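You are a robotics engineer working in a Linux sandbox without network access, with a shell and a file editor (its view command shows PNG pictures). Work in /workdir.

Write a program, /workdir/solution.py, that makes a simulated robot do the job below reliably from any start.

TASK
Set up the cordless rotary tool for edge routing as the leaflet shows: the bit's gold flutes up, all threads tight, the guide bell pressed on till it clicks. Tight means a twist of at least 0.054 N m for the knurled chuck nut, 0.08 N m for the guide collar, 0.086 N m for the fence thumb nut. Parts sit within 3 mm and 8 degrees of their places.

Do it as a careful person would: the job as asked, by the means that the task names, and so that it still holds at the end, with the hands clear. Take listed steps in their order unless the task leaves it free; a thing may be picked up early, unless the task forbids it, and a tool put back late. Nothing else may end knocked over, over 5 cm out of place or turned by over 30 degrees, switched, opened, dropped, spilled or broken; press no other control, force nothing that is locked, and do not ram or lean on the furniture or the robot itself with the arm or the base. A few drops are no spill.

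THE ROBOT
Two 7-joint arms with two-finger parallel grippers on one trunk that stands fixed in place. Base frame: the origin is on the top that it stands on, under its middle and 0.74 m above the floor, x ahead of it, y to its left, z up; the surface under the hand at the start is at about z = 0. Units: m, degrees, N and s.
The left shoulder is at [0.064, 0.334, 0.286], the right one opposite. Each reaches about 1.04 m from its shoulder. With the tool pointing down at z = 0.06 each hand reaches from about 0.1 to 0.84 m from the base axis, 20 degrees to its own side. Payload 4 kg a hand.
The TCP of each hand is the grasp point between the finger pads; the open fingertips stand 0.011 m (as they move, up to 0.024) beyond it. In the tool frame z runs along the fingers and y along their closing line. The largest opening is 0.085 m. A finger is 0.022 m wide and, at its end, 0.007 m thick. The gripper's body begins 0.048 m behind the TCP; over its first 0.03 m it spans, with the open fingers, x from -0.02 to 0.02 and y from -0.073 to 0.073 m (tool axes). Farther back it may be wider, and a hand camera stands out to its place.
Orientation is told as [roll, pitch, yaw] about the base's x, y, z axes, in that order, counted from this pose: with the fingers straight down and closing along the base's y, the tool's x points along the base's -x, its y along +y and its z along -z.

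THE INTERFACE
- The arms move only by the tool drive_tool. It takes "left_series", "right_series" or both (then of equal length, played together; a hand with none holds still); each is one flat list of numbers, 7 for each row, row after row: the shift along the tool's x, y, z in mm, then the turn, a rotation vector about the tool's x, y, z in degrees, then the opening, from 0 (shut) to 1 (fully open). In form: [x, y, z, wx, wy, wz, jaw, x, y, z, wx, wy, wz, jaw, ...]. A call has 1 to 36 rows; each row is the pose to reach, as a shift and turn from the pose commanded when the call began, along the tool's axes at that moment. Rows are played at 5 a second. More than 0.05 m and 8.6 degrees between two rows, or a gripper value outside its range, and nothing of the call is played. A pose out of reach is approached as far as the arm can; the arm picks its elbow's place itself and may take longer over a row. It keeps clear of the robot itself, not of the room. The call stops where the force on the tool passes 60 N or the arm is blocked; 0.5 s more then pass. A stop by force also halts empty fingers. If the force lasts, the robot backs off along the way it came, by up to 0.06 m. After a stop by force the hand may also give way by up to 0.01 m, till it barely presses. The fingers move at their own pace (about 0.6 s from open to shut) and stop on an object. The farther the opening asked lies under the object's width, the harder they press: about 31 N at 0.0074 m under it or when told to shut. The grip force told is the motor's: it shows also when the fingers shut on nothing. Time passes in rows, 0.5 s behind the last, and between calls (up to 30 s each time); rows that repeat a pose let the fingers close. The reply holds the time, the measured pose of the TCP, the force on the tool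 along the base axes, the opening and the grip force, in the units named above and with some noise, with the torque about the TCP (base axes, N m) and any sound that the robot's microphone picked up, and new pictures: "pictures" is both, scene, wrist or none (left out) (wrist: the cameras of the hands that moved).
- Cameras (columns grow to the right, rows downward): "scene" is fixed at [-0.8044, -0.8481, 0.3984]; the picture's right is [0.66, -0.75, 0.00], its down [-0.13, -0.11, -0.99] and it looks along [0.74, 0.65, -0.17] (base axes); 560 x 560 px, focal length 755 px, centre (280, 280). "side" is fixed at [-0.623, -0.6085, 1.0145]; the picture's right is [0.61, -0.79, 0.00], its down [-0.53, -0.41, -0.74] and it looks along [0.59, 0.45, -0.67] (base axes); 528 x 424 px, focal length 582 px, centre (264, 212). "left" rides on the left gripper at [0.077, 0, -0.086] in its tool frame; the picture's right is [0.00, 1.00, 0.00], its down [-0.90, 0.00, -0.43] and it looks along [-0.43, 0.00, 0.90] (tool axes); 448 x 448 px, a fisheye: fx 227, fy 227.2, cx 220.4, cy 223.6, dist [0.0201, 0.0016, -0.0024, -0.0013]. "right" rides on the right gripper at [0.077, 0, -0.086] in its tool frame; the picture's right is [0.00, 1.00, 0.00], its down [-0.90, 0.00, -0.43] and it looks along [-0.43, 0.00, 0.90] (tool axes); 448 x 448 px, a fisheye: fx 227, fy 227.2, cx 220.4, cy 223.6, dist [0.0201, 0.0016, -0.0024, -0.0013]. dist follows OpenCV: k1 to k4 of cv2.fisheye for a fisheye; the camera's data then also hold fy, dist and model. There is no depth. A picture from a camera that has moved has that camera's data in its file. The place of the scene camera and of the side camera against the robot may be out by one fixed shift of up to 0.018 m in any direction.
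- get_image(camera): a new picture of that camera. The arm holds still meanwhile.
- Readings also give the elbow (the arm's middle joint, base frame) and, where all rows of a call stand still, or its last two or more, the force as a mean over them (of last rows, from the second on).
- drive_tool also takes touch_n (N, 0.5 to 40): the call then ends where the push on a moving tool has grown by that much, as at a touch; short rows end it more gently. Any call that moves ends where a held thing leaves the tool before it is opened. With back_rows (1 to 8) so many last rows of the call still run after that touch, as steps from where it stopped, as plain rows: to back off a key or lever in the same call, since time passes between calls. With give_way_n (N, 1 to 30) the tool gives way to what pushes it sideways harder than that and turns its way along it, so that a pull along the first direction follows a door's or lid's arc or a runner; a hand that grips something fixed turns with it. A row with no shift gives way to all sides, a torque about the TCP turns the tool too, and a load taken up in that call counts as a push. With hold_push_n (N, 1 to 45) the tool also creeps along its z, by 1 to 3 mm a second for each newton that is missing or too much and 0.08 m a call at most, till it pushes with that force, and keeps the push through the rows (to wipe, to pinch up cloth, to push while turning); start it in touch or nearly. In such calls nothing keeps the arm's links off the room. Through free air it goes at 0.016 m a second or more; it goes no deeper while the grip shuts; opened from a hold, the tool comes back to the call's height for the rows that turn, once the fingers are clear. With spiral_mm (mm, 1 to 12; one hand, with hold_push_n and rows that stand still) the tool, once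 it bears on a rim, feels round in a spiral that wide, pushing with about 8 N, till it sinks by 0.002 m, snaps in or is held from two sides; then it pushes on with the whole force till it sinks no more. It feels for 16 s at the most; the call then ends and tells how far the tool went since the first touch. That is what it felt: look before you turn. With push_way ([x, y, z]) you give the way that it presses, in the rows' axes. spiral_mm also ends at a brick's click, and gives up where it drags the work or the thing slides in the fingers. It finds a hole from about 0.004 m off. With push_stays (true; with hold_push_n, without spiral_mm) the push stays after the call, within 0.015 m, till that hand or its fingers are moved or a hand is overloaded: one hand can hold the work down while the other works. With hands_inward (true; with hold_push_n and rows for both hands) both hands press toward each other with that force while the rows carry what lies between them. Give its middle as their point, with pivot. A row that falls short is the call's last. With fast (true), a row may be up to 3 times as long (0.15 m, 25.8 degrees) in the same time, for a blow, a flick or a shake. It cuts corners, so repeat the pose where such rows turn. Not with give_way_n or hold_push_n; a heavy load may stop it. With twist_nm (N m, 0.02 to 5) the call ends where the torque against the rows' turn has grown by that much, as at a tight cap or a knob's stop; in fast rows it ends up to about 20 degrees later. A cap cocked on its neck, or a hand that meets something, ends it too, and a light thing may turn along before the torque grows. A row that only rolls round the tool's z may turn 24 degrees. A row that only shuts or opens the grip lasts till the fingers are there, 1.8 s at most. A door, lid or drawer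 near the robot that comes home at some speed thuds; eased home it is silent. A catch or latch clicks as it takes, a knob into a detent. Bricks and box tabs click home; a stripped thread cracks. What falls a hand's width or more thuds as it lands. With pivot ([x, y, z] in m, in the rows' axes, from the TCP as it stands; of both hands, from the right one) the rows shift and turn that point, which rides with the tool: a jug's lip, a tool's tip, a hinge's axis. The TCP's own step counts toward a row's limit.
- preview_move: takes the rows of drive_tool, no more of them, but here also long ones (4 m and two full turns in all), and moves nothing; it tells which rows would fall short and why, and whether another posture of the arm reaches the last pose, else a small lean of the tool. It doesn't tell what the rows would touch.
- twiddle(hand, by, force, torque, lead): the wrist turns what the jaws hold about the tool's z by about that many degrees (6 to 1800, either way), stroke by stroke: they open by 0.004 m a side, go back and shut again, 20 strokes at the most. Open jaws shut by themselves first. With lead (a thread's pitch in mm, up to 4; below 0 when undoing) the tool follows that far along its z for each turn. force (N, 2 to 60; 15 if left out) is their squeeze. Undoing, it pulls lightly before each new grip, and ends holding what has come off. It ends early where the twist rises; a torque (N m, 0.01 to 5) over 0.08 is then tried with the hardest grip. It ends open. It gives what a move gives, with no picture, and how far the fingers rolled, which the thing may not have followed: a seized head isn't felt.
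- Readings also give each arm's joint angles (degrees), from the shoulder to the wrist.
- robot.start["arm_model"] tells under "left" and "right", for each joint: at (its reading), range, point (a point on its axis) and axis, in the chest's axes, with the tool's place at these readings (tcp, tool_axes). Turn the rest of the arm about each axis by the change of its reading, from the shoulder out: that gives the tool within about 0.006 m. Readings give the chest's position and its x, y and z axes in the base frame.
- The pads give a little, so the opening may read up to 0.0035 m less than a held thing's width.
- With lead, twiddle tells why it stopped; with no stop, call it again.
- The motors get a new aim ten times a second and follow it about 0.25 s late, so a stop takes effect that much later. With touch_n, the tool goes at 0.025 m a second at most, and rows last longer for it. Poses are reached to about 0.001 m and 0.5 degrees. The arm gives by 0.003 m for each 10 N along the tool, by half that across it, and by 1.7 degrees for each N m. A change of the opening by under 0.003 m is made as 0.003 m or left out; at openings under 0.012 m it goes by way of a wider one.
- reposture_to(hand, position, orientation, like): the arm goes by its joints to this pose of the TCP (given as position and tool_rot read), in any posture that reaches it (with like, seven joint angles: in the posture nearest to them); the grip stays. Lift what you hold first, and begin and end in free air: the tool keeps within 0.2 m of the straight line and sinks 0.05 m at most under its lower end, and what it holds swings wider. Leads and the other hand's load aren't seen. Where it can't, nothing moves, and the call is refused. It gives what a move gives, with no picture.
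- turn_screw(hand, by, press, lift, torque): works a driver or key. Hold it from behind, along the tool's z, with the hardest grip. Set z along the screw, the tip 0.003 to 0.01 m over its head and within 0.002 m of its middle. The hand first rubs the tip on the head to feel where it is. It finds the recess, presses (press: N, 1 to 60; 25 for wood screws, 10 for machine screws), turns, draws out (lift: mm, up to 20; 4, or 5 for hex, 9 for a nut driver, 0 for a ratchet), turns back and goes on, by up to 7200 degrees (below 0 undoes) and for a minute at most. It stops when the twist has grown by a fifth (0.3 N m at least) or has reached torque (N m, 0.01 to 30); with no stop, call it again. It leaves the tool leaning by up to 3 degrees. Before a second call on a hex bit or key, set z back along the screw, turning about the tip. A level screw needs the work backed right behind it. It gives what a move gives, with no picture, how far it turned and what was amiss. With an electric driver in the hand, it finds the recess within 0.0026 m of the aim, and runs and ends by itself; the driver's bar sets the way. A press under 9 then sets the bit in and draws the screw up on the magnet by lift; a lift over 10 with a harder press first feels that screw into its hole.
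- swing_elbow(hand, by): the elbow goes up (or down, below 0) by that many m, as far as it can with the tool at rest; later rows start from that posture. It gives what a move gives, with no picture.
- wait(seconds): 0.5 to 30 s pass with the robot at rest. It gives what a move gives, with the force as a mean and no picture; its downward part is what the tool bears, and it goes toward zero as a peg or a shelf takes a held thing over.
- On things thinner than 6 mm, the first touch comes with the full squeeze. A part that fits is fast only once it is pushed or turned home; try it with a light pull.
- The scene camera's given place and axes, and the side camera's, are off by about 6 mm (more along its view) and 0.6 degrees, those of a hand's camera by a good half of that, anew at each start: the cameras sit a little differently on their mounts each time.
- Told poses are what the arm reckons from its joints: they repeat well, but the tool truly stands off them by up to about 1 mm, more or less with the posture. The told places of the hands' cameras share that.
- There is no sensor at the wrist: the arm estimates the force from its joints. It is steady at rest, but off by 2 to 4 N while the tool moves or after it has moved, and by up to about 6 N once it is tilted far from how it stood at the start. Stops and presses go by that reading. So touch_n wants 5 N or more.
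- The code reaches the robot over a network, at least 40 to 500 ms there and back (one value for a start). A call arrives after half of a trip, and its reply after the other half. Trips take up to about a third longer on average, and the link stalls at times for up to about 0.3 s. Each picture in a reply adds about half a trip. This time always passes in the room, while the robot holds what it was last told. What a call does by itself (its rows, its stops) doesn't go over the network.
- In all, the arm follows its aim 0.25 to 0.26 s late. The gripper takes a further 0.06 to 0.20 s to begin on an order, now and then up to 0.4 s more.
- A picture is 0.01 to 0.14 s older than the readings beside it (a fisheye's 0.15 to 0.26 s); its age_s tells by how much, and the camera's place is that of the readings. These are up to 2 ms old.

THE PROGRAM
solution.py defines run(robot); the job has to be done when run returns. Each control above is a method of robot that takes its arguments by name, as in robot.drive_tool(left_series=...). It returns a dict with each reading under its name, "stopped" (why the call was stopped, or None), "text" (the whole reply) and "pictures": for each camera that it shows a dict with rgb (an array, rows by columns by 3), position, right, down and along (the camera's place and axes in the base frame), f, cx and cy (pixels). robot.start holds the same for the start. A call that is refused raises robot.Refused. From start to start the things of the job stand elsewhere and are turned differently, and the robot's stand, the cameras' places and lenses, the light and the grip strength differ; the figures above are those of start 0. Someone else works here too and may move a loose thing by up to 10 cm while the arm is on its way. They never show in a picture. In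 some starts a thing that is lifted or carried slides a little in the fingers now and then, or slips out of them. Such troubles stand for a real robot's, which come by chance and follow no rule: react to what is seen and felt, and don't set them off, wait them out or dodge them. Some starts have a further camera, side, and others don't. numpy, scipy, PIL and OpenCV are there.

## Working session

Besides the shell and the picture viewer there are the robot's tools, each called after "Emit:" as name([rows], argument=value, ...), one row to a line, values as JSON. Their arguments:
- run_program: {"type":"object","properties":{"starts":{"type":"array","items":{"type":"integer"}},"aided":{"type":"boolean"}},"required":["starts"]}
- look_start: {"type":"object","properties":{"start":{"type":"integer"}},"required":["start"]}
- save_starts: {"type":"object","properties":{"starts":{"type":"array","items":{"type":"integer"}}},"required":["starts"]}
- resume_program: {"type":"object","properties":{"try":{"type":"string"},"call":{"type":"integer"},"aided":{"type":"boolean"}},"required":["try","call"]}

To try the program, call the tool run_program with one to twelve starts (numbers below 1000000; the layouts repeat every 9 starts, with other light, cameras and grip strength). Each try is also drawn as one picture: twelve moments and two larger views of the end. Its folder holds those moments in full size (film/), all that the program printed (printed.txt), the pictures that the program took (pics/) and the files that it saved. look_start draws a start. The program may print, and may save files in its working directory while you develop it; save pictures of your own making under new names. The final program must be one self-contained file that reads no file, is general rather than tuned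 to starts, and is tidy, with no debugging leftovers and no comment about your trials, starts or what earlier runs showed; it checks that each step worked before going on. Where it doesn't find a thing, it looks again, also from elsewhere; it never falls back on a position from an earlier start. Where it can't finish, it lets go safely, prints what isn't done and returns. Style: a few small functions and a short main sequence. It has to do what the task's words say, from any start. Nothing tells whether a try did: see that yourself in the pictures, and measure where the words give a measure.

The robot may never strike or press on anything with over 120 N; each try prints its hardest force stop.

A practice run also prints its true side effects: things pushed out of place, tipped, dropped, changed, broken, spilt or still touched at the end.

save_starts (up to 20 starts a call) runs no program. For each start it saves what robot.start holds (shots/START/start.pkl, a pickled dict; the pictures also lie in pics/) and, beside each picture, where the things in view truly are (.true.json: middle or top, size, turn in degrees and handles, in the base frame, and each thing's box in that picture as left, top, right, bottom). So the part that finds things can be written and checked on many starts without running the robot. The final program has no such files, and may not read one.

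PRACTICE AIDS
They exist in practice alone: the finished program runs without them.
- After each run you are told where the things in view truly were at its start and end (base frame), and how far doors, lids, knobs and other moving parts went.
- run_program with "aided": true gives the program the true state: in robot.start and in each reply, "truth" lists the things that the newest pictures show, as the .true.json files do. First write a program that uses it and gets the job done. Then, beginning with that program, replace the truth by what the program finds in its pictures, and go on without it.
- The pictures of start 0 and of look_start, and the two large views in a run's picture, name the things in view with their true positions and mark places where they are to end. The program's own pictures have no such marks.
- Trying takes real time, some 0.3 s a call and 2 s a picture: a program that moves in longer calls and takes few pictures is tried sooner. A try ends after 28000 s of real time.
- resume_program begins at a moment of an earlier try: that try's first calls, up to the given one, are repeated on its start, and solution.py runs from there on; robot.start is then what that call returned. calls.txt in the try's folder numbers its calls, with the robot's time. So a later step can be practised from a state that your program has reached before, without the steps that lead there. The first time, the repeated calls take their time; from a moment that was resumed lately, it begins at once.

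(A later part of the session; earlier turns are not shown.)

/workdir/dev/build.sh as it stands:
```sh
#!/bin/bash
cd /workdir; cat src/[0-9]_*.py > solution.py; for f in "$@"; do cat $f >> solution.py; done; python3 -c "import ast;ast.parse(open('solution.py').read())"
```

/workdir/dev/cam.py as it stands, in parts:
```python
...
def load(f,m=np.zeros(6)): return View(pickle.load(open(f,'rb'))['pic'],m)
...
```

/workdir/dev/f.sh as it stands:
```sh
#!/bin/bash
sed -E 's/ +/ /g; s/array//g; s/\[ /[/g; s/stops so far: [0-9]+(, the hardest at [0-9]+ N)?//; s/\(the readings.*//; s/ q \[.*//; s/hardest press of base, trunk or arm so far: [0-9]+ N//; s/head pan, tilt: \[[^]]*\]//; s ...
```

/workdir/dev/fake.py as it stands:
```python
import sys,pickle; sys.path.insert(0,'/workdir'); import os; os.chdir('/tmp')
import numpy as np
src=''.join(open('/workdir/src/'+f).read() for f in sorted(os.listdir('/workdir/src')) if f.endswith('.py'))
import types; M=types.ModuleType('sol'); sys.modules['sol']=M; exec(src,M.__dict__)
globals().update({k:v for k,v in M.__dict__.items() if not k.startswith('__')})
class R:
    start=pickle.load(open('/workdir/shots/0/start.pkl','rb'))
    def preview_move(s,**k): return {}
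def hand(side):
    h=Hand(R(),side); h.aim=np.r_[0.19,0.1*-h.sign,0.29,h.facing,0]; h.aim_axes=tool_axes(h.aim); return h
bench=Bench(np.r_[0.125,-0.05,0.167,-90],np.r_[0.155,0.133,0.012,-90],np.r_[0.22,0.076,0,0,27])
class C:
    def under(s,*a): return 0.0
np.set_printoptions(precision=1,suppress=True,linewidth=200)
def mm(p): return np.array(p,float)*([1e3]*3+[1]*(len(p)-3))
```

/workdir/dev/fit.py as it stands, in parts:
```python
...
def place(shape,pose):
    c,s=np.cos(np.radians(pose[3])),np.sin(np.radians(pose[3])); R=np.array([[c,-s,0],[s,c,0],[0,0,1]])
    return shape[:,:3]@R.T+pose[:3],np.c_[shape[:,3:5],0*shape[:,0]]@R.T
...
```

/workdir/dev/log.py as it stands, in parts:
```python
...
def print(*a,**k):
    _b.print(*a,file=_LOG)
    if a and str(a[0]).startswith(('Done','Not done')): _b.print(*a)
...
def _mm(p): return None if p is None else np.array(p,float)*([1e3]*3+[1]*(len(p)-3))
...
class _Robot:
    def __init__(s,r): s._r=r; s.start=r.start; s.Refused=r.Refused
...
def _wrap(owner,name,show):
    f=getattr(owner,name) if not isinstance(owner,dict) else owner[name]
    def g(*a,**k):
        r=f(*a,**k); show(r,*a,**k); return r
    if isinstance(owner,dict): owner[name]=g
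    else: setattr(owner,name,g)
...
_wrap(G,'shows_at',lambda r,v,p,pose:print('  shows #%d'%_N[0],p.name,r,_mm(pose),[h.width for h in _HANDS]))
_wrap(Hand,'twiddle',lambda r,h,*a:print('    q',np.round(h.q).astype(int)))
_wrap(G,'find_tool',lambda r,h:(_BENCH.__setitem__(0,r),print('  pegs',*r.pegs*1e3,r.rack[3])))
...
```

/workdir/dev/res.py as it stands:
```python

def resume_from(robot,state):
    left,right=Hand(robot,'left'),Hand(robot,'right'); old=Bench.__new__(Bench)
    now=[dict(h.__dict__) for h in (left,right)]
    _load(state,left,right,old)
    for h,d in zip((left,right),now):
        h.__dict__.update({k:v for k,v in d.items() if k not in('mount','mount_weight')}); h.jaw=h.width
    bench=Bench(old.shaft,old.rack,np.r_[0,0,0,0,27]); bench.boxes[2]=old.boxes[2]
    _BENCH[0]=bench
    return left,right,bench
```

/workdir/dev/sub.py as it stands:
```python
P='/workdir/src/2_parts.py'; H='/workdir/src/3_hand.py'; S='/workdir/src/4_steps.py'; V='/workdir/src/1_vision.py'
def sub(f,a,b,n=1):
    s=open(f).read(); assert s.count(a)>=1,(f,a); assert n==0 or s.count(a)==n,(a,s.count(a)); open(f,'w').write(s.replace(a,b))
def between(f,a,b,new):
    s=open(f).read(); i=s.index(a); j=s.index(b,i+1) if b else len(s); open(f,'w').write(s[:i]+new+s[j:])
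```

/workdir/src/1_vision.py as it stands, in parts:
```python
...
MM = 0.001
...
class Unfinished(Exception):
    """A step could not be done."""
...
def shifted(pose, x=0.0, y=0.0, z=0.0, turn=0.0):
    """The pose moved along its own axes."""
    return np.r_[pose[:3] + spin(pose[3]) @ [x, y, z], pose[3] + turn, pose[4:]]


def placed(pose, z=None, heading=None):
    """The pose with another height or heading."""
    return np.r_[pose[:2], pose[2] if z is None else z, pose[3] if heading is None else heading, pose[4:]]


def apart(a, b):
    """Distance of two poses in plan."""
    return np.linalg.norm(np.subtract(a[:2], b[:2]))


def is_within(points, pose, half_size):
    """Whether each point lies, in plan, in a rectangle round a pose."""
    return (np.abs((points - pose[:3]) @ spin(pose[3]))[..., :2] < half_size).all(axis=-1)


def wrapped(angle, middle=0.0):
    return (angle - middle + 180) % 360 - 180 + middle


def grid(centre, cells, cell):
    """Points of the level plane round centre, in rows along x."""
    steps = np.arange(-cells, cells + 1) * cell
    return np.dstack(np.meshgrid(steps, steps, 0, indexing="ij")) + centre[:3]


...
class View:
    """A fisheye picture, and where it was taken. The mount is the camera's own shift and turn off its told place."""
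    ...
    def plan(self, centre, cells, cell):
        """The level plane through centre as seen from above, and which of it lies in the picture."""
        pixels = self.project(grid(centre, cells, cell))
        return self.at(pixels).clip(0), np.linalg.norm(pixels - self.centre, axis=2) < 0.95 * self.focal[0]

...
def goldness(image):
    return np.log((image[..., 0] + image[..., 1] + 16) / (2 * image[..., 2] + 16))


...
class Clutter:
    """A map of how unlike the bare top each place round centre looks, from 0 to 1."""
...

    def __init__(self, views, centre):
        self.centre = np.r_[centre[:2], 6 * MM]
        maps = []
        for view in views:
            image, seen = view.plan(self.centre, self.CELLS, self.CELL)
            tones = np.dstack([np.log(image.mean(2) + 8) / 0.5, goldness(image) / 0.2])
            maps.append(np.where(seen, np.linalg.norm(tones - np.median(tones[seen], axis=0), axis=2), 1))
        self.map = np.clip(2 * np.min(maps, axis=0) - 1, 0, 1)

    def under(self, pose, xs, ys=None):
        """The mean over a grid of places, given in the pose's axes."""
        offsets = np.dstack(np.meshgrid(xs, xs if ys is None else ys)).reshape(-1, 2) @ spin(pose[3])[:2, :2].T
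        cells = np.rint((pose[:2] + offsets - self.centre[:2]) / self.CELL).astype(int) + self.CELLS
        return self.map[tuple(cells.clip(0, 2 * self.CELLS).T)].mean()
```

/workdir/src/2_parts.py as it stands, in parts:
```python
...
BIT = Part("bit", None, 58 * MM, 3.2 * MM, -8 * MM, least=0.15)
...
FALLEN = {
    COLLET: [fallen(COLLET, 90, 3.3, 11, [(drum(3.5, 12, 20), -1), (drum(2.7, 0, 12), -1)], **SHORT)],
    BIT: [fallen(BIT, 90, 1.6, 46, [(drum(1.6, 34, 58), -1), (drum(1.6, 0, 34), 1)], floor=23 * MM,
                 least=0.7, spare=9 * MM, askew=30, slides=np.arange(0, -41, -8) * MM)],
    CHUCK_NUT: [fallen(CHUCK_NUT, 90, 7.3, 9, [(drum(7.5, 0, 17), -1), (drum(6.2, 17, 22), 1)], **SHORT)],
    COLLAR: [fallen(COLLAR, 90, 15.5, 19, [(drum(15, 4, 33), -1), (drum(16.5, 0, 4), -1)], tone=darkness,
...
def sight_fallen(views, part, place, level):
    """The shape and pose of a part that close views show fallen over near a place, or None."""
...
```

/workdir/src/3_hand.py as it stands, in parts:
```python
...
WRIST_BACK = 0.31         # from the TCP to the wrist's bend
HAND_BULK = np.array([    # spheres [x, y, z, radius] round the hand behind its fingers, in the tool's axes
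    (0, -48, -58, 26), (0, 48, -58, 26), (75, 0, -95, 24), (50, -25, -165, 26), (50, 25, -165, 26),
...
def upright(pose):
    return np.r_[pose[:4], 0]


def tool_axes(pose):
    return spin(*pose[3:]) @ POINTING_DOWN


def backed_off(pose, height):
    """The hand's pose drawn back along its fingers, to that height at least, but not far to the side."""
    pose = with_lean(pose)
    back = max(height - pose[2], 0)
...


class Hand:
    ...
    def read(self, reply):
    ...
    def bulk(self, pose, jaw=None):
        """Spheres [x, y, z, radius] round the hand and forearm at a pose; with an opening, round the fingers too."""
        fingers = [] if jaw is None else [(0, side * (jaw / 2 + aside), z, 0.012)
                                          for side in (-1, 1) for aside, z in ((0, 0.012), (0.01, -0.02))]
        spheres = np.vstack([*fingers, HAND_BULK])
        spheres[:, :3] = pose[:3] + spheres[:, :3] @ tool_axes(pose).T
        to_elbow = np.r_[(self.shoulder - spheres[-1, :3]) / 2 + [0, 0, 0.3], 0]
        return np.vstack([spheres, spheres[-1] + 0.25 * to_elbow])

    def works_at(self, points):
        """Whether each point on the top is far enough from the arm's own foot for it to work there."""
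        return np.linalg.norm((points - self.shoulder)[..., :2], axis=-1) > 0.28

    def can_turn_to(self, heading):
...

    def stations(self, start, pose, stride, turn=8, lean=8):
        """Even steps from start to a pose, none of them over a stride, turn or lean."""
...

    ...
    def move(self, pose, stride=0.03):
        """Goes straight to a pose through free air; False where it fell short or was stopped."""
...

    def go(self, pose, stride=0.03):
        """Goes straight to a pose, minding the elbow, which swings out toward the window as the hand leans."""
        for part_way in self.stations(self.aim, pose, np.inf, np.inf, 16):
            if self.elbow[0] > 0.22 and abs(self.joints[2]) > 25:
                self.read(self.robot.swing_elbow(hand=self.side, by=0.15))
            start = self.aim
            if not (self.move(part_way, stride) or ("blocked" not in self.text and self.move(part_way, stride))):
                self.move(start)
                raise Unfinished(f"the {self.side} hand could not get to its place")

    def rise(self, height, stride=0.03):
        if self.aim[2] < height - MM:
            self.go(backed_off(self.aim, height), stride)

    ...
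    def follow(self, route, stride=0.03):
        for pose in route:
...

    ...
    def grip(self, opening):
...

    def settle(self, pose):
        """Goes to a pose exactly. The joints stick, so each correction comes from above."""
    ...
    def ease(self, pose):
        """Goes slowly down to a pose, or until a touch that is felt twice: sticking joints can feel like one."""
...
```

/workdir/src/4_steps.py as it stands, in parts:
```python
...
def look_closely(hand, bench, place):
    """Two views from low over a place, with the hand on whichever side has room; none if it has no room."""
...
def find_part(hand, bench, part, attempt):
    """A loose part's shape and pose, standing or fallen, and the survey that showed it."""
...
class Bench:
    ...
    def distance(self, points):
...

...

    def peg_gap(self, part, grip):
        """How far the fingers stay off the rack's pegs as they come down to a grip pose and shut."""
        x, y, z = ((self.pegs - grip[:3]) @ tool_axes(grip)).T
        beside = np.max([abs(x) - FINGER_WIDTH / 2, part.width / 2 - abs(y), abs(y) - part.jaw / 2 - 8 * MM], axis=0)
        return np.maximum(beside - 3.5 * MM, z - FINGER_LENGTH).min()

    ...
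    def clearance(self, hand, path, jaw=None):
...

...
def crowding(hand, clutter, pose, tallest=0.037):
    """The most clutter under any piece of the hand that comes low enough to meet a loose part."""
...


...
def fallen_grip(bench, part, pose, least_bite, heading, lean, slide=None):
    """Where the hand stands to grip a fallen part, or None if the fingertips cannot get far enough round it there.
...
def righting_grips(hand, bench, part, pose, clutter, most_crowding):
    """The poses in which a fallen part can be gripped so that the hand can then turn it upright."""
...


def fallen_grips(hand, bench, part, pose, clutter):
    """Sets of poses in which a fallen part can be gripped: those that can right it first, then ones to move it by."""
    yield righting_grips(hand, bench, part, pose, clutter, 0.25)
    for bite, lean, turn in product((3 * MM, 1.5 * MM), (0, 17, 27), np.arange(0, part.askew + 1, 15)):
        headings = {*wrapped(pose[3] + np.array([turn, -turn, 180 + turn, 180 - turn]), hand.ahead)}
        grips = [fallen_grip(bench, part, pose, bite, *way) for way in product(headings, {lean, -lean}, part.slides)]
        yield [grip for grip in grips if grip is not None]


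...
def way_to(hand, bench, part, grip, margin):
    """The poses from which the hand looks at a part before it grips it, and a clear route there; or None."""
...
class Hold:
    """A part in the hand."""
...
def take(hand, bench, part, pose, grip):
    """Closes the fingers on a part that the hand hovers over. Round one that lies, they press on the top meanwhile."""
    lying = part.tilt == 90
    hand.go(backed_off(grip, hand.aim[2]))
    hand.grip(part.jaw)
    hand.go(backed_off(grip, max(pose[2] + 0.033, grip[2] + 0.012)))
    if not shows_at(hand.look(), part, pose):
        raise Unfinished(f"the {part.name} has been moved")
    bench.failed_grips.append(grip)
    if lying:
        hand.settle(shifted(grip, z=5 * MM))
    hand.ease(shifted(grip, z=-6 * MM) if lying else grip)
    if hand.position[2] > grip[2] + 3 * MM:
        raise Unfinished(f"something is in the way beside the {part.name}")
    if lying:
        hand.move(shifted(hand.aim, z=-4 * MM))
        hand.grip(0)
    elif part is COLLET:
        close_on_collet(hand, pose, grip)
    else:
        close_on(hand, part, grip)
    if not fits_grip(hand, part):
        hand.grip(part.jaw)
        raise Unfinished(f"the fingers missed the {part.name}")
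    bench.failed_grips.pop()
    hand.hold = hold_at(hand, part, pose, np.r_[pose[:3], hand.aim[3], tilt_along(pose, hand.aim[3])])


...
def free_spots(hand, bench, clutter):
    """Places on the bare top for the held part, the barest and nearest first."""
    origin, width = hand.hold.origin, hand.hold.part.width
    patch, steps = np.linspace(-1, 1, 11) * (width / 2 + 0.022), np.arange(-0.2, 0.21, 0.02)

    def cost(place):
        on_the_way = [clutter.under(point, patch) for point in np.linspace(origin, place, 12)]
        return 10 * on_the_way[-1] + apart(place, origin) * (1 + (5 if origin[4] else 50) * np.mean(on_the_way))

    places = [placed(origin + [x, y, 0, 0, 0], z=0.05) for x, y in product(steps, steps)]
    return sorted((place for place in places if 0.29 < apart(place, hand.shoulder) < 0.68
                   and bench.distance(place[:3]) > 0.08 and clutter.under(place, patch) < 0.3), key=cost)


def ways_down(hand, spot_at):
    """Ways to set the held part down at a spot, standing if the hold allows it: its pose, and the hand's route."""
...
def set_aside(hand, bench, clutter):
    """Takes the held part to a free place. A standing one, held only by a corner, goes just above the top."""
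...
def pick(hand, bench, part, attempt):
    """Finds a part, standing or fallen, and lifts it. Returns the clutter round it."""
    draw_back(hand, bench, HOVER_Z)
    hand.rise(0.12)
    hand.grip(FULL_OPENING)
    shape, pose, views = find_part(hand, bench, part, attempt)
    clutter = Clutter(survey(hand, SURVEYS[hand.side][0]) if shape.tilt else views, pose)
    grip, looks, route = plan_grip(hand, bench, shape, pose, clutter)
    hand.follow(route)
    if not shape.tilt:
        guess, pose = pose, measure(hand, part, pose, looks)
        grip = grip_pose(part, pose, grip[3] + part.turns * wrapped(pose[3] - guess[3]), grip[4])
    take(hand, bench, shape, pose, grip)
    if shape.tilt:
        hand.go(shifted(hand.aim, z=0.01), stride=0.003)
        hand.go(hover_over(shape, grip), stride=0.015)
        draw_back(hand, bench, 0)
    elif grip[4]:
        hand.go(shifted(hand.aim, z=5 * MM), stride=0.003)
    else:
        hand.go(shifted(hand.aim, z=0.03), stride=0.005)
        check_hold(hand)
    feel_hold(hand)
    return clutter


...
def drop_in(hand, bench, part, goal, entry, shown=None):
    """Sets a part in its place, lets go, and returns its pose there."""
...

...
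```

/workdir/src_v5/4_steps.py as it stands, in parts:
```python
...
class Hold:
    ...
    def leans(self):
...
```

View /workdir/dev/a.png

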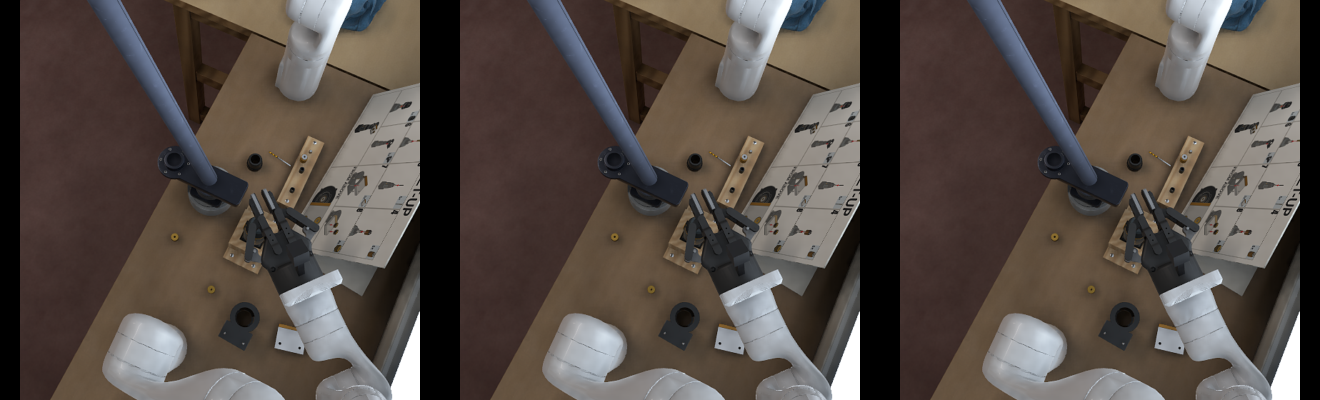

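```bash
cd /workdir; python3 - <<'E'
exec(open('dev/sub.py').read())
between(H,'        to_elbow = np.r_[','    def works_at','''        wrist = pose[:3] - WRIST_BACK * tool_axes(pose)[:, 2]
        return np.vstack([spheres, np.linspace([*wrist, 0.04], [*self.elbow_for(wrist), 0.09], 4)[1:]])

    def elbow_for(self, wrist):
        """Where the raised elbow stands with the wrist at a place."""
        reach = np.linalg.norm(wrist - self.shoulder)
        way = (wrist - self.shoulder) / reach
        along = min((UPPER_ARM ** 2 - FOREARM ** 2 + reach ** 2) / (2 * reach), UPPER_ARM)
        up = ([0, 0, 1] - way[2] * way) / np.hypot(*way[:2])
        return self.shoulder + along * way + np.sqrt(UPPER_ARM ** 2 - along ** 2) * up

''')
sub(H,'"""Spheres [x, y, z, radius] round the hand and forearm at a pose;','"""Spheres [x, y, z, radius] round the hand and arm at a pose;')
sub(H,'''HAND_BULK =''','''UPPER_ARM, FOREARM = 0.421, 0.314
ELBOW_LIMIT = 0.32        # x from which the elbow is too near the window
HAND_BULK =''')
between(H,'    def go(self','    def rise(','''    def go(self, pose, stride=0.03):
        """Goes straight to a pose, minding the elbow, which swings out toward the window as the hand leans."""
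        for part_way in self.stations(self.aim, pose, np.inf, np.inf, 10):
            if self.elbow[0] > 0.22 and abs(self.joints[2]) > 25:
                self.read(self.robot.swing_elbow(hand=self.side, by=0.15))
            start, elbow_limit = self.aim, max(ELBOW_LIMIT, self.elbow[0] + 0.01)
            arrived = self.move(part_way, stride) or ("blocked" not in self.text and self.move(part_way, stride))
            if not arrived or self.elbow[0] > elbow_limit:
                self.move(start)
                raise Unfinished(f"the {self.side} hand could not get to its place")

''')
sub(S,'np.arange(-0.2, 0.21, 0.02)','np.arange(-0.28, 0.29, 0.02)')
sub(S,'if 0.29 < apart(place, hand.shoulder) < 0.68','if 0.3 < apart(place, hand.shoulder) < 0.68')
E
cat > /tmp/c2.py <<'E'
exec(open('/workdir/dev/fake.py').read())
h=hand('right')
for lean in (-104,-63,55,-49,-36):
    print(lean,[(hd,int(1e3*bench.clearance(h,[np.r_[0.125,-0.05,z,hd,lean] for z in (0.27,0.19)]))) for hd in range(-70,231,30)])
p=np.r_[0.125,-0.05,0.27,140,-95]; print(h.bulk(p)[-1])
E
python3 /tmp/c2.py
cat > dev/e2.py <<'E'

def _run(robot):
    left,right,bench=resume_from(robot,'/workdir/runs/049_start8/s163.state')
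    try: drop_in(right,bench,BIT,placed(bench.shaft,bench.shaft[2]+45*MM),entry=21*MM)
    except Unfinished as e: print('Not done',e)
    else: print('Done')
E
python3 - <<'E'
exec(open('/workdir/dev/sub.py').read())
sub('/workdir/dev/log.py',"_wrap(Hand,'twiddle'","_wrap(Hand,'go',lambda r,h,*a,**k:h.elbow[0]>0.26 and print('    ELBOW',h.elbow,_mm(h.aim),np.round(h.q).astype(int)))\n_wrap(Hand,'twiddle'")
E
dev/build.sh dev/log.py dev/res.py dev/e2.py
```

```text
-104 [(-70, 14), (-40, -22), (-10, -37), (20, 12), (50, 22), (80, -78), (110, -90), (140, -90), (170, -66), (200, -59), (230, -49)]
-63 [(-70, 16), (-40, -25), (-10, -40), (20, 16), (50, 28), (80, -55), (110, 28), (140, 28), (170, -11), (200, -5), (230, 28)]
55 [(-70, 29), (-40, 29), (-10, 18), (20, 21), (50, 29), (80, 29), (110, 19), (140, -25), (170, -38), (200, 19), (230, 29)]
-49 [(-70, 21), (-40, -19), (-10, -30), (20, 22), (50, 29), (80, 9), (110, 29), (140, 29), (170, 29), (200, 29), (230, 29)]
-36 [(-70, 28), (-40, 3), (-10, -1), (20, 30), (50, 30), (80, 30), (110, 30), (140, 30), (170, 30), (200, 30), (230, 30)]
[ 0.4 -0.2  0.6  0.1]
```

Emit:
resume_program(try="049_start8", call=270, aided=true)

```text
start 8: the program ran to its end; ended at 572 s after 151 calls; force stops 0; side effects: none; picture: runs/053_start8/film.png
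truly, at the start (base frame, m): collet middle [0.155, 0.08, 0.023], turned -90.0 degrees; fluted trimming bit middle [0.155, 0.13, 0.041], turned -90.0 degrees; edge fence middle [0.28, -0.203, 0.009], turned -76.0 degrees; knurled chuck nut middle [0.148, 0.156, 0.023], turned -91.0 degrees; guide collar middle [0.055, 0.103, 0.017], turned -70.0 degrees; guide bell middle [0.178, -0.221, 0.036], turned -92.0 degrees; fence thumb nut middle [0.093, -0.186, 0.007], turned -108.0 degrees; fence thumb nut middle [-0.025, -0.122, 0.007], turned -112.0 degrees; edge guide leaflet middle [0.303, 0.159, 0.133], turned -96.0 degrees; cordless rotary tool middle [0.125, -0.05, 0.087], turned -90.0 degrees
truly, at the end (base frame, m): collet middle [0.125, -0.05, 0.165], turned 68.0 degrees; fluted trimming bit middle [0.125, -0.05, 0.183], turned -77.0 degrees; edge fence middle [0.28, -0.203, 0.009], turned -76.0 degrees; knurled chuck nut middle [0.148, 0.156, 0.023], turned -91.0 degrees; guide collar middle [0.055, 0.103, 0.017], turned -70.0 degrees; guide bell middle [0.178, -0.221, 0.036], turned -92.0 degrees; fence thumb nut middle [0.093, -0.186, 0.007], turned -108.0 degrees; fence thumb nut middle [-0.025, -0.122, 0.007], turned -112.0 degrees; cordless rotary tool middle [0.125, -0.05, 0.087], turned -90.0 degrees; edge guide leaflet middle [0.303, 0.159, 0.133], turned -96.0 degrees; blue t-shirt middle [0.064, 0.567, 0.032], its own corners (two of the hem, then the upper outer ends) [[0.059, 0.646, 0.001], [0.068, 0.574, 0.001], [-0.034, 0.517, 0.001], [0.141, 0.622, 0.001]], the middle of its top edge [0.042, 0.483, 0.005], 20% lying open
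Done
```

```bash
cd /workdir; cat runs/053_*/log.txt | dev/f.sh 130 | grep -v "suspects\|spot\|settle\|ease\|SHORT\|lower" | sed 's/fluted trimming //; s/stopped in row.*left the.*/LEFT/' | head -24; grep -c lower runs/053_*/log.txt
```

```text
 sight_fallen #22 bit [90.38 141.35 4.6 ] (90, 0.0, ([83.66, 142.74, 1.6 , 170.76, 90 ]))
 plan bit [83.66 142.74 26.38 170.76 27 ] [170.75506135053894]
 shut 0.0027 [84.1 143 25.9] [-3.2, -1.7, 8.0]
 hold bit 90 [11.46 -0 21.43] lean -63.0
 ! #51 t=439 r [84.9 142.7 30.4] [-4.2, 0.3, 0.0] w 0.0 LEFT
Trying again: the bit slipped out of the fingers.
 sight_fallen #78 bit [90.4 142.14 4.6 ] (90, 0.0, ([83.4 , 143.55, 1.6 , 171.86, 90 ]))
 plan bit [83.4 143.55 26.38 171.86 27 ] [171.86133156481583]
 shut 0.0027 [83.1 145 25.8] [-4.7, -2.0, 7.9]
 hold bit 90 [10.53 -0 21.79] lean -63.0
 seating [125.41 -49.81 200.02 135 ]
 TRUE moved bit [125 -50 183] yaw -77.0 tilt 0
 flutes [125.61 -50.11 212.02 -90 ] guess [125.41 -49.81 212.02 -90 ]
Done
maxrss MB 602 cpu 47
1
```

```bash
cd /workdir; ls runs/049_start0/*.state; grep -n "" runs/049_start0/calls.txt | sed -n '213,219p' | tr '\n' ';'; cat > dev/e2.py <<'E'

def _run(robot):
    import glob
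    left,right,bench=resume_from(robot,sorted(glob.glob('/workdir/runs/049_start0/s1[0-9][0-9].state'))[-1])
    h=right; clutter=pick(h,bench,BIT,0); set_aside(h,bench,clutter); place=np.r_[h.aim[:2],0.0046]
    h.rise(0.12); h.grip(0.085)
    shape,pose,views=find_part(h,bench,BIT,0)
    for lean,press,pause in ((27,4,0),(27,4,1),(27,9,0),(27,9,1),(-35,4,0),(-35,9,1))*3:
        h.rise(0.1); h.go(upright(h.aim)); place=shifted(np.r_[pose[:2],0.0046,pose[3]],x=-0.005)[:3]
        found=sight_fallen(look_closely(h,bench,place),BIT,place,bench.level)
        if not found: print('CASE lost'); break
        shape,pose=found
        g=fallen_grip(bench,shape,pose,0,wrapped(pose[3]+180*(lean<0),h.ahead),lean)
        way=way_to(h,bench,shape,g,0.002) if h.can_turn_to(g[3]) else None
        if not way: print('CASE',lean,'no way'); continue
        h.follow(way[1]); h.grip(shape.jaw); h.go(backed_off(g,0.08)); h.go(backed_off(g,0.04)); h.settle(shifted(g,z=5*MM)); h.ease(shifted(g,z=-6*MM)); z0=h.position[2]
        h.move(shifted(h.aim,z=-press*MM)); h.grip(0); out=[h.width,h.position[2],h.push]
        if pause: h.move(placed(h.aim,z0),0.003); out.append(h.width)
        h.move(placed(h.aim,z0+0.008),0.003); out.append(h.width); h.move(placed(h.aim,z0+0.02),0.005); h.read(robot.wait(seconds=3)); out.append(h.width)
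        print('CASE',lean,press,pause,[float(x) for x in out])
        h.move(placed(h.aim,z0+MM),0.005); h.grip(shape.jaw)
    print('Done')
E
dev/build.sh dev/log.py dev/res.py dev/e2.py
```

```text
runs/049_start0/s169.state
runs/049_start0/s42.state
213:213 274.5 s drive_tool;214:214 275.5 s drive_tool;215:215 276.6 s wait;216:216 276.6 s get_image;217:217 278.3 s drive_tool;218:218 278.3 s preview_move;219:219 279.3 s drive_tool;
```

Emit:
resume_program(try="049_start0", call=216)

```text
start 0: the program ran to its end; ended at 356 s after 51 calls; force stops 0; side effects: eg bit is still touched; picture: runs/054_start0/film.png
truly, at the start (base frame, m): collet middle [0.155, 0.08, 0.023], turned -90.0 degrees; fluted trimming bit middle [0.155, 0.13, 0.041], turned -90.0 degrees; edge fence middle [0.3, -0.306, 0.009], turned -117.0 degrees; knurled chuck nut middle [0.166, 0.168, 0.023], turned -89.0 degrees; guide collar middle [0.065, 0.132, 0.017], turned -57.0 degrees; guide bell middle [0.162, -0.203, 0.036], turned -87.0 degrees; fence thumb nut middle [0.037, -0.115, 0.007], turned -107.0 degrees; fence thumb nut middle [0.08, -0.207, 0.007], turned -65.0 degrees; edge guide leaflet middle [0.311, 0.076, 0.133], turned -97.0 degrees; cordless rotary tool middle [0.125, -0.05, 0.087], turned -90.0 degrees; sander leaflet middle [0.339, -0.65, 0.133], turned -90.0 degrees
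truly, at the end (base frame, m): collet middle [0.125, -0.05, 0.165], turned 22.0 degrees; fluted trimming bit middle [0.194, 0.097, 0.075], turned -102.0 degrees; edge fence middle [0.3, -0.306, 0.009], turned -117.0 degrees; knurled chuck nut middle [0.166, 0.168, 0.023], turned -89.0 degrees; guide collar middle [0.065, 0.132, 0.017], turned -57.0 degrees; guide bell middle [0.162, -0.203, 0.036], turned -87.0 degrees; fence thumb nut middle [0.037, -0.115, 0.007], turned -107.0 degrees; fence thumb nut middle [0.08, -0.207, 0.007], turned -65.0 degrees; edge guide leaflet middle [0.318, 0.076, 0.133], turned -97.0 degrees; cordless rotary tool middle [0.125, -0.05, 0.087], turned -90.0 degrees; blue t-shirt middle [0.064, 0.567, 0.032], its own corners (two of the hem, then the upper outer ends) [[0.059, 0.646, 0.001], [0.068, 0.574, 0.001], [-0.034, 0.517, 0.001], [0.141, 0.622, 0.001]], the middle of its top edge [0.042, 0.483, 0.005], 20% lying open
Traceback    h=right; clutter=pick(h,bench,BIT,0); set_aside(h,bench,clutter); place=np.r_[h.aim[:2],0.0046]
                                          ~~~~~~~~~^^^^^^^^^^^^^^^^^
  File "solution.py", line 1290, in set_aside
    *route, down = plan_set_down(hand, bench, clutter)
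                   ~~~~~~~~~~~~~^^^^^^^^^^^^^^^^^^^^^^
  File "solution.py", line 1541, in plan_set_down
    _peek(h); return _free(h,*a)
                     ~~~~~^^^^^^
  File "solution.py", line 1512, in g
    r=f(*a,**k); show(r,*a,**k); return r
  File "solution.py", line 1285, in plan_set_down
    raise Unfinished(f"there is no room to set the {part.name} down")
<run_path>.Unfinished: there is no room to set the bit down
```

```bash
cd /workdir; grep -h "CASE\|Trace\|Error\|leant\|free place\|Unfin" runs/054_*/log.txt | cut -c1-200
```

```text
Traceback (most recent call last):
<run_path>.Unfinished: there is no room to set the bit down
```

```bash
cd /workdir; grep "hold\|plan\|sight_fallen" runs/054_start0/log.txt | head -3 | dev/f.sh; ls runs/054_start0/pics | grep png | sort -n | tr '\n' ' '; cat > /tmp/t6.py <<'E'
exec(open('/workdir/dev/fake.py').read())
import json,glob,re
def pic(f):
    d=json.load(open(f[:-4]+'.json')); d['rgb']=cv2.imread(f)[:,:,::-1].copy(); return d
class U(pickle.Unpickler):
    def find_class(s,m,n): return getattr(M,n) if hasattr(M,n) and 'numpy' not in m else super().find_class(m,n)
l,r,b=U(open('/workdir/runs/049_start0/s169.state','rb')).load(); bench.__dict__.update(b); print(bench.boxes[2][0]*1e3, np.degrees(np.arctan2(bench.boxes[2][1][1,0],bench.boxes[2][1][0,0])))
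files=sorted(glob.glob('/workdir/runs/054_start0/pics/*_right.png'),key=lambda f:int(f.split('/')[-1].split('_')[0]))
vs=[View(pic(f),r['mount']) for f in files[-4:-2]]
pose=np.r_[0.2079,0.0891,0.0046,-30.6,104]; cl=Clutter(vs,pose)
h=hand('right'); h.aim=np.r_[0.194,0.097,0.09,149.4,0]; h.aim_axes=tool_axes(h.aim); h.width=0.0027; part=FALLEN[BIT][0]
h.hold=Hold(part,np.r_[pose[:3],149.4,-104],np.r_[-0.016,0,0.0197],104)
sp=free_spots(h,bench,cl); print(len(sp),[tuple(np.round(s[:2]*1e3).astype(int).tolist()) for s in sp[:12]], 'own',bench.clearance(h,[h.aim],h.width))
length, width = np.linspace(-1, 1, 11) * [[part.height], [part.jaw / 2 + 0.01]]
from collections import Counter; c=Counter()
for s in sp:
    for p,route in ways_down(h,s):
        down=route[-1]
        k=[cl.under(p,length,width)<0.15,crowding(h,cl,down,0.037)<0.15,bench.clearance(h,[backed_off(down,0.1),down],part.jaw)>7*MM,bench.clearance(h,[h.aim,*route],h.width)>2*MM]
        k.append(all(k[:3]) and any(way_to(h,bench,part,g,0.015) for g in righting_grips(h,bench,part,p,cl,0.1)))
        c[tuple(map(int,k))]+=1
print(c)
im=np.hstack([vs[0].plan(cl.centre,150,0.002)[0][...,::-1],np.dstack([cl.map*255]*3)]).clip(0,255).astype(np.uint8)
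cv2.imwrite('/workdir/dev/a.png',cv2.resize(im[::-1,::-1],None,fx=1.3,fy=1.3))
E
python3 /tmp/t6.py
```

```text
 sight_fallen #22 bit [209 88.9 4.6] (90, 0.0, ([208.15, 89.59, 4.6 , -29.78, 104.04]))
 plan bit [194.68 97.3 26.48 150.22 0 ] [150.2200318765191]
 hold bit 90 [-15.53 -0 19.4 ] lean 104.03624346792648
251_right.png 259_right.png 262_right.png 271_right.png 274_right.png 281_right.png 284_right.png 293_right.png 305_right.png [369.3  66.7  88.3] -6.000000000000001
0 [] own 0.037976601120991535
Counter()
```

View /workdir/dev/a.png

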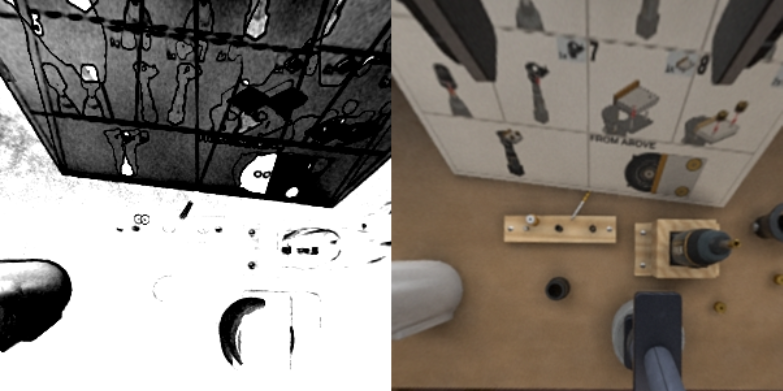

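```bash
cd /workdir; python3 - <<'E'
exec(open('dev/sub.py').read())
between(V,'    def __init__(self, views, centre):','    def under(','''    def __init__(self, views, centre, mostly_bare):
        self.centre = np.r_[centre[:2], 6 * MM]
        sample, maps = mostly_bare(grid(self.centre, self.CELLS, self.CELL)), []
        for view in views:
            image, seen = view.plan(self.centre, self.CELLS, self.CELL)
            tones = np.dstack([np.log(image.mean(2) + 8) / 0.5, goldness(image) / 0.2])
            maps.append(np.where(seen, np.linalg.norm(tones - np.median(tones[seen & sample], axis=0), axis=2), 1))
        self.map = np.clip(2 * np.min(maps, axis=0) - 1, 0, 1)

''')
sub(S,'else views, pose)','else views, pose, bench.is_mostly_bare)')
sub(S,'''    def peg_gap(''','''    def is_mostly_bare(self, points):
        return (self.distance(points) > 0.02) & is_within(points, self.shaft, (0.35, 0.17))

    def peg_gap(''')
E
sed -i 's/cl=Clutter(vs,pose)/cl=Clutter(vs,pose,bench.is_mostly_bare)/' /tmp/t6.py; python3 /tmp/t6.py; dev/build.sh dev/log.py dev/res.py dev/e2.py
```

```text
[369.3  66.7  88.3] -6.000000000000001
49 [(88, 169), (88, 189), (68, 189), (48, 189), (28, 189), (8, 209), (28, 169), (8, 189), (-12, 209), (8, 149), (8, 169), (-32, 129)] own 0.037976601120991535
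Counter({(0, 1, 1, 1, 0): 229, (1, 1, 1, 1, 1): 202, (1, 1, 1, 1, 0): 190, (1, 1, 0, 0, 0): 59, (1, 1, 1, 0, 1): 30, (1, 1, 1, 0, 0): 26, (0, 1, 0, 0, 0): 18, (0, 1, 1, 0, 0): 15, (1, 1, 0, 1, 0): 10, (0, 1, 0, 1, 0): 5})
```

View /workdir/dev/a.png

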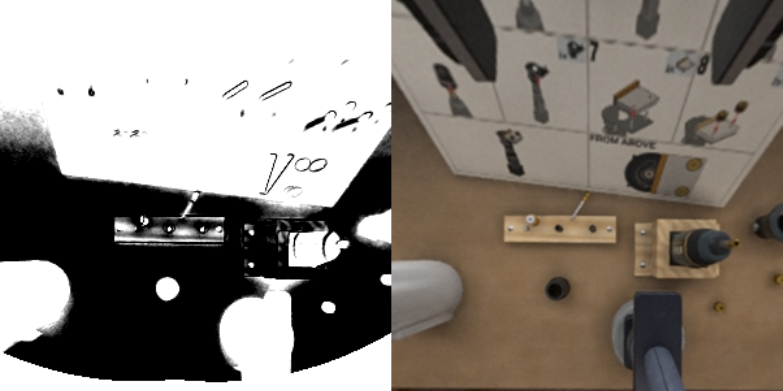

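Emit:
resume_program(try="049_start0", call=216)

```text
start 0: the program ran to its end; ended at 921 s after 426 calls; force stops 1, the hardest at 60 N; side effects: none; picture: runs/055_start0/film.png
truly, at the start (base frame, m): collet middle [0.155, 0.08, 0.023], turned -90.0 degrees; fluted trimming bit middle [0.155, 0.13, 0.041], turned -90.0 degrees; edge fence middle [0.3, -0.306, 0.009], turned -117.0 degrees; knurled chuck nut middle [0.166, 0.168, 0.023], turned -89.0 degrees; guide collar middle [0.065, 0.132, 0.017], turned -57.0 degrees; guide bell middle [0.162, -0.203, 0.036], turned -87.0 degrees; fence thumb nut middle [0.037, -0.115, 0.007], turned -107.0 degrees; fence thumb nut middle [0.08, -0.207, 0.007], turned -65.0 degrees; edge guide leaflet middle [0.311, 0.076, 0.133], turned -97.0 degrees; cordless rotary tool middle [0.125, -0.05, 0.087], turned -90.0 degrees; sander leaflet middle [0.339, -0.65, 0.133], turned -90.0 degrees
truly, at the end (base frame, m): fluted trimming bit middle [0.108, 0.182, 0.002], turned 64.0 degrees; edge fence middle [0.3, -0.306, 0.009], turned -117.0 degrees; knurled chuck nut middle [0.166, 0.168, 0.023], turned -89.0 degrees; guide collar middle [0.065, 0.132, 0.017], turned -57.0 degrees; guide bell middle [0.162, -0.203, 0.036], turned -87.0 degrees; fence thumb nut middle [0.037, -0.115, 0.007], turned -107.0 degrees; fence thumb nut middle [0.08, -0.207, 0.007], turned -65.0 degrees; edge guide leaflet middle [0.317, 0.076, 0.133], turned -97.0 degrees; cordless rotary tool middle [0.125, -0.05, 0.087], turned -90.0 degrees; blue t-shirt middle [0.064, 0.567, 0.032], its own corners (two of the hem, then the upper outer ends) [[0.059, 0.646, 0.001], [0.068, 0.574, 0.001], [-0.034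, 0.517, 0.001], [0.141, 0.622, 0.001]], the middle of its top edge [0.042, 0.483, 0.005], 20% lying open
Done
```

```bash
cd /workdir; grep -h "CASE\|Trace\|Error\|leant\|free place\|Unfin\|ELBOW" runs/055_*/log.txt | cut -c1-200
```

```text
  free place #52 [102.89 166.64  24.   -10.     0.  ]
CASE 27 4 0 [0.0, 0.0285, 11.0, 0.0, 0.0]
CASE 27 4 1 [0.0027, 0.0265, 7.9, 0.0027, 0.0, 0.0]
CASE 27 9 0 [0.0039, 0.0264, 16.6, 0.0, 0.0]
CASE 27 9 1 [0.0027, 0.0264, 15.5, 0.0, 0.0, 0.0]
CASE -35 no way
CASE -35 no way
CASE 27 4 0 [0.0027, 0.0265, 6.8, 0.0, 0.0]
CASE 27 4 1 [0.0027, 0.0266, 6.8, 0.0027, 0.0, 0.0]
CASE 27 no way
CASE 27 no way
CASE -35 no way
CASE -35 no way
CASE 27 no way
CASE 27 no way
CASE 27 no way
CASE 27 no way
CASE -35 no way
CASE -35 no way
```

```bash
cd /workdir; grep -B3 -A3 "passed\|hardest at" runs/055_*/log.txt | head -9 | cut -c1-220; grep "sight_fallen" runs/055_*/log.txt | dev/f.sh | sed -E 's/.*\(\[//' | head -12 | tr '\n' ' '
```

```text
    ! #213 t=617 r [ 90.3 184.3  26.6] [0.0, 0.6, 0.3] w 0.012 stopped in row 5 (right hand): touch
  ease [ 90.67 183.97  20.38 162.42  27.  ] [ 90.3 184.3  26.6]
  shut 0.0027 [ 90.3 186.1  26.4] [-1.1, -1.7, 15.5]
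    ! #216 t=621 r [ 89.7 186.7  28.9] [-0.6, -0.7, 1.0] w 0.0 stops so far: 1, the hardest at 60 N | stopped in row 4 (right hand): the force on the tool passed its limit at 60 N (the readings are from after the stop); 
  SHORT [ 90.49 183.96  26.6  162.42  27.  ] [ 89.7 186.7  28.9] [99.9, 55.0, -1.0, 79.9, 28.0, 61.3, 44.8]
    ! #217 t=622 r [ 90.5 185.6  32.3] [1.3, 0.6, -2.6] w 0.0 stops so far: 1, the hardest at 60 N | stopped in row 2 (right hand): the held thing left the tool; the commanded pose is now the measured one
  SHORT [ 89.7  186.7   34.6  162.54  26.8 ] [ 90.5 185.6  32.3] [99.8, 54.6, -1.0, 80.1, 28.0, 61.7, 44.9]
    ! #218 t=623 r [ 90.3 185.2  46.4] [1.7, 0.0, -1.1] w 0.0 stops so far: 1, the hardest at 60 N
    ! #219 t=626 r [ 90.2 185.4  46.7] [1.7, 0.0, -1.0] w 0.0 stops so far: 1, the hardest at 60 N
207.76, 89.3 , 4.6 , -30.45, 104.04])) 89.4 , 170.2 , 1.6 , 169.24, 90 ])) 89.51, 170.27, 1.6 , 169.36, 90 ])) 89.9 , 175.1 , 1.6 , 166.15, 90 ])) 90.19, 179.49, 1.6 , 164.06, 90 ])) 90.67, 183.97, 1.6 , 162.42, 90 ])) 91.58, 186.91, 1.6 , 160.33, 90 ])) 91.75, 186.97, 1.6 , 160.25, 90 ])) 90.87, 187.1 , 1.6 , 160.29, 90 ])) 91.07, 185.1 , 1.6 , 158.65, 90 ])) 92.54, 189.91, 1.6 , 153.75, 90 ])) 92.3 , 189.98, 1.6 , 153.55, 90 ])) 
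```

```bash
cd /workdir; cat > dev/e2.py <<'E'

def _run(robot):
    import glob
    left,right,bench=resume_from(robot,'/workdir/runs/049_start8/s163.state')
    h=right; pose=np.r_[0.0836,0.1427,0.0016,171]
    h.rise(0.1); h.grip(0.03)
    for lean,press,sq in ((27,0,0),(27,1.5,0),(0,0,0),(0,1.5,0),(27,0,0.0015),(12,0,0),(38,0,0))*2:
        h.rise(0.1); h.go(upright(h.aim)); place=shifted(np.r_[pose[:2],0.0046,pose[3]],x=-0.005)[:3]
        found=sight_fallen(look_closely(h,bench,place),BIT,place,bench.level)
        if not found: print('CASE lost'); break
        shape,pose=found
        g=fallen_grip(bench,shape,pose,0,wrapped(pose[3],h.ahead),lean or 0.01)
        h.go(backed_off(g,0.1)); h.grip(shape.jaw); h.go(backed_off(g,0.04)); h.settle(shifted(g,z=5*MM)); h.ease(shifted(g,z=-6*MM)); z0=h.position[2]; y0=h.position[1]
        if press: h.move(shifted(h.aim,z=-press*MM))
        h.grip(sq); out=[z0,h.width,h.position[2],h.position[1]-y0,h.push]
        h.move(placed(h.aim,z0+0.008),0.003); out.append(h.width); h.move(placed(h.aim,z0+0.02),0.005); h.read(robot.wait(seconds=3)); out.append(h.width)
        print('CASE',lean,press,sq,[round(float(x),4) for x in out])
        h.move(placed(h.aim,z0+MM),0.005); h.grip(shape.jaw)
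    print('Done')
E
sed -i "s#049_start8/s163.state#049_start0/s169.state#; s/np.r_\[0.0836,0.1427,0.0016,171\]/np.r_[0.0894,0.1702,0.0016,169]/" dev/e2.py; dev/build.sh dev/log.py dev/res.py dev/e2.py; grep -n "" runs/055_start0/calls.txt | sed -n '278,290p' | tr '\n' ';'
```

```text
278:278 380.2 s preview_move;279:279 382.1 s drive_tool;280:280 386.6 s drive_tool;281:281 388.1 s drive_tool;282:282 389.9 s drive_tool;283:283 390.7 s drive_tool;284:284 391.8 s wait;285:285 391.8 s get_image;286:286 393.0 s drive_tool;287:287 394.1 s wait;288:288 394.2 s get_image;289:289 413.1 s preview_move;290:290 414.9 s drive_tool;
```

Emit:
resume_program(try="055_start0", call=277)

```text
start 0: the program ran to its end; ended at 832 s after 325 calls; force stops 1, the hardest at 60 N; side effects: none; picture: runs/056_start0/film.png
truly, at the start (base frame, m): collet middle [0.155, 0.08, 0.023], turned -90.0 degrees; fluted trimming bit middle [0.155, 0.13, 0.041], turned -90.0 degrees; edge fence middle [0.3, -0.306, 0.009], turned -117.0 degrees; knurled chuck nut middle [0.166, 0.168, 0.023], turned -89.0 degrees; guide collar middle [0.065, 0.132, 0.017], turned -57.0 degrees; guide bell middle [0.162, -0.203, 0.036], turned -87.0 degrees; fence thumb nut middle [0.037, -0.115, 0.007], turned -107.0 degrees; fence thumb nut middle [0.08, -0.207, 0.007], turned -65.0 degrees; edge guide leaflet middle [0.311, 0.076, 0.133], turned -97.0 degrees; cordless rotary tool middle [0.125, -0.05, 0.087], turned -90.0 degrees; sander leaflet middle [0.339, -0.65, 0.133], turned -90.0 degrees
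truly, at the end (base frame, m): fluted trimming bit middle [0.104, 0.183, 0.002], turned -116.0 degrees; edge fence middle [0.3, -0.306, 0.009], turned -117.0 degrees; knurled chuck nut middle [0.166, 0.168, 0.023], turned -89.0 degrees; guide collar middle [0.065, 0.132, 0.017], turned -57.0 degrees; guide bell middle [0.162, -0.203, 0.036], turned -87.0 degrees; fence thumb nut middle [0.037, -0.115, 0.007], turned -107.0 degrees; fence thumb nut middle [0.08, -0.207, 0.007], turned -65.0 degrees; cordless rotary tool middle [0.125, -0.05, 0.087], turned -90.0 degrees; edge guide leaflet middle [0.317, 0.076, 0.133], turned -97.0 degrees; blue t-shirt middle [0.064, 0.567, 0.032], its own corners (two of the hem, then the upper outer ends) [[0.059, 0.646, 0.001], [0.068, 0.574, 0.001], [-0.034, 0.517, 0.001], [0.141, 0.622, 0.001]], the middle of its top edge [0.042, 0.483, 0.005], 20% lying open
Traceback Traceback (most recent call last):
  File "solution.py", line 1561, in run
    try: _run(_Robot(robot))
         ~~~~^^^^^^^^^^^^^^^
  File "solution.py", line 1587, in _run
    h.go(backed_off(g,0.1)); h.grip(shape.jaw); h.go(backed_off(g,0.04)); h.settle(shifted(g,z=5*MM)); h.ease(shifted(g,z=-6*MM)); z0=h.position[2]; y0=h.position[1]
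    ~~~~^^^^^^^^^^^^^^^^^^^
  File "solution.py", line 1515, in g
    r=f(*a,**k); show(r,*a,**k); return r
  File "solution.py", line 608, in go
    raise Unfinished(f"the {self.side} hand could not get to its place")
<run_path>.Unfinished: the right hand could not get to its place
```

```bash
cd /workdir; grep -h "CASE\|Trace\|Error\|leant\|free place\|Unfin\|ELBOW" runs/056_*/log.txt | cut -c1-200
```

```text
CASE 27 0 0 [0.0267, 0.0, 0.0292, -0.001, 1.6, 0.0, 0.0]
CASE 27 1.5 0 [0.0266, 0.0033, 0.0264, -0.0002, 3.5, 0.0033, 0.0027]
CASE 0 0 0 [0.0243, 0.0, 0.0263, 0.001, 5.9, 0.0, 0.0]
CASE 0 1.5 0 [0.0241, 0.0027, 0.0239, 0.0003, 2.2, 0.0, 0.0]
CASE 27 0 0.0015 [0.0265, 0.0, 0.0288, 0.0011, 3.2, 0.0, 0.0]
CASE 12 0 0 [0.0258, 0.0, 0.0282, 0.001, 3.2, 0.0, 0.0]
CASE 38 0 0 [0.0259, 0.0033, 0.0259, -0.0005, 0.5, 0.0033, 0.0033]
CASE 27 0 0 [0.0265, 0.0027, 0.0265, 0.0, 0.5, 0.0027, 0.0027]
CASE 27 1.5 0 [0.0268, 0.0027, 0.0266, 0.0004, 4.7, 0.0027, 0.0]
CASE 0 0 0 [0.0242, 0.0, 0.0263, 0.0002, 2.6, 0.0, 0.0]
CASE 0 1.5 0 [0.0242, 0.0027, 0.0242, -0.0002, 1.5, 0.0027, 0.0]
Traceback (most recent call last):
<run_path>.Unfinished: the right hand could not get to its place
```

```bash
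cd /workdir; grep -m2 -B2 "passed" runs/056_*/log.txt | cut -c1-200; grep "SHORT" runs/056_*/log.txt | tail -2 | cut -c1-160;  grep "    !" runs/056_*/log.txt | tail -2 | cut -c1-260; python3 - <<'E'
exec(open('/workdir/dev/sub.py').read())
sub(P,'least=0.7, spare=9 * MM, askew=30, slides=np.arange(0, -41, -8) * MM)','least=0.7, spare=9 * MM, askew=30, slides=np.arange(0, -41, -8) * MM, leans=(38, -38))')
sub(S,'''        hand.move(shifted(hand.aim, z=-4 * MM))
        hand.grip(0)''','''        hand.move(shifted(hand.aim, z=-1.5 * MM))
        hand.grip(0)''')
sub(S,'product((3 * MM, 1.5 * MM), (0, 17, 27),','product((3 * MM, 1.5 * MM), (0, 27, 38),')
E
```

```text
    ! #22 t=409 r [ 88.8 170.   26.7] [-2.2, 0.3, 0.7] w 0.0117 stopped in row 5 (right hand): touch
  ease [ 89.27 169.6   20.38 169.12  27.  ] [ 88.8 170.   26.7]
    ! #23 t=410 r [ 89.7 169.   29.2] [-1.2, 1.2, 1.6] w 0.0 stops so far: 1, the hardest at 60 N | stopped in row 1 (right hand): the force on the tool passed its limit at 60 N (the readings are from
  SHORT [ 56.1  207.76 100.   153.33  27.  ] [ 60.3 206.6 100.2] [96.4, 52.9, -10.5, 68.9, 29.1, 77.0, 42.1]
  SHORT [ 56.1  207.76 100.   153.33  27.  ] [ 59.9 206.2 100. ] [96.9, 53.2, -10.1, 68.3, 29.1, 77.7, 41.2]
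    ! #324 t=831 r [ 59.9 206.2 100. ] [1.2, 1.4, -1.4] w 0.012 right hand out of reach, approached as far as the arm can: row 1 (row 1: the arm would meet the robot's body; short by 0.004 m and 4.0 degrees) | stops so far: 1, the hardest at 60 N
    ! #325 t=832 r [ 83.9 200.8  99.4] [-1.0, -1.1, -0.5] w 0.012 stops so far: 1, the hardest at 60 N
```

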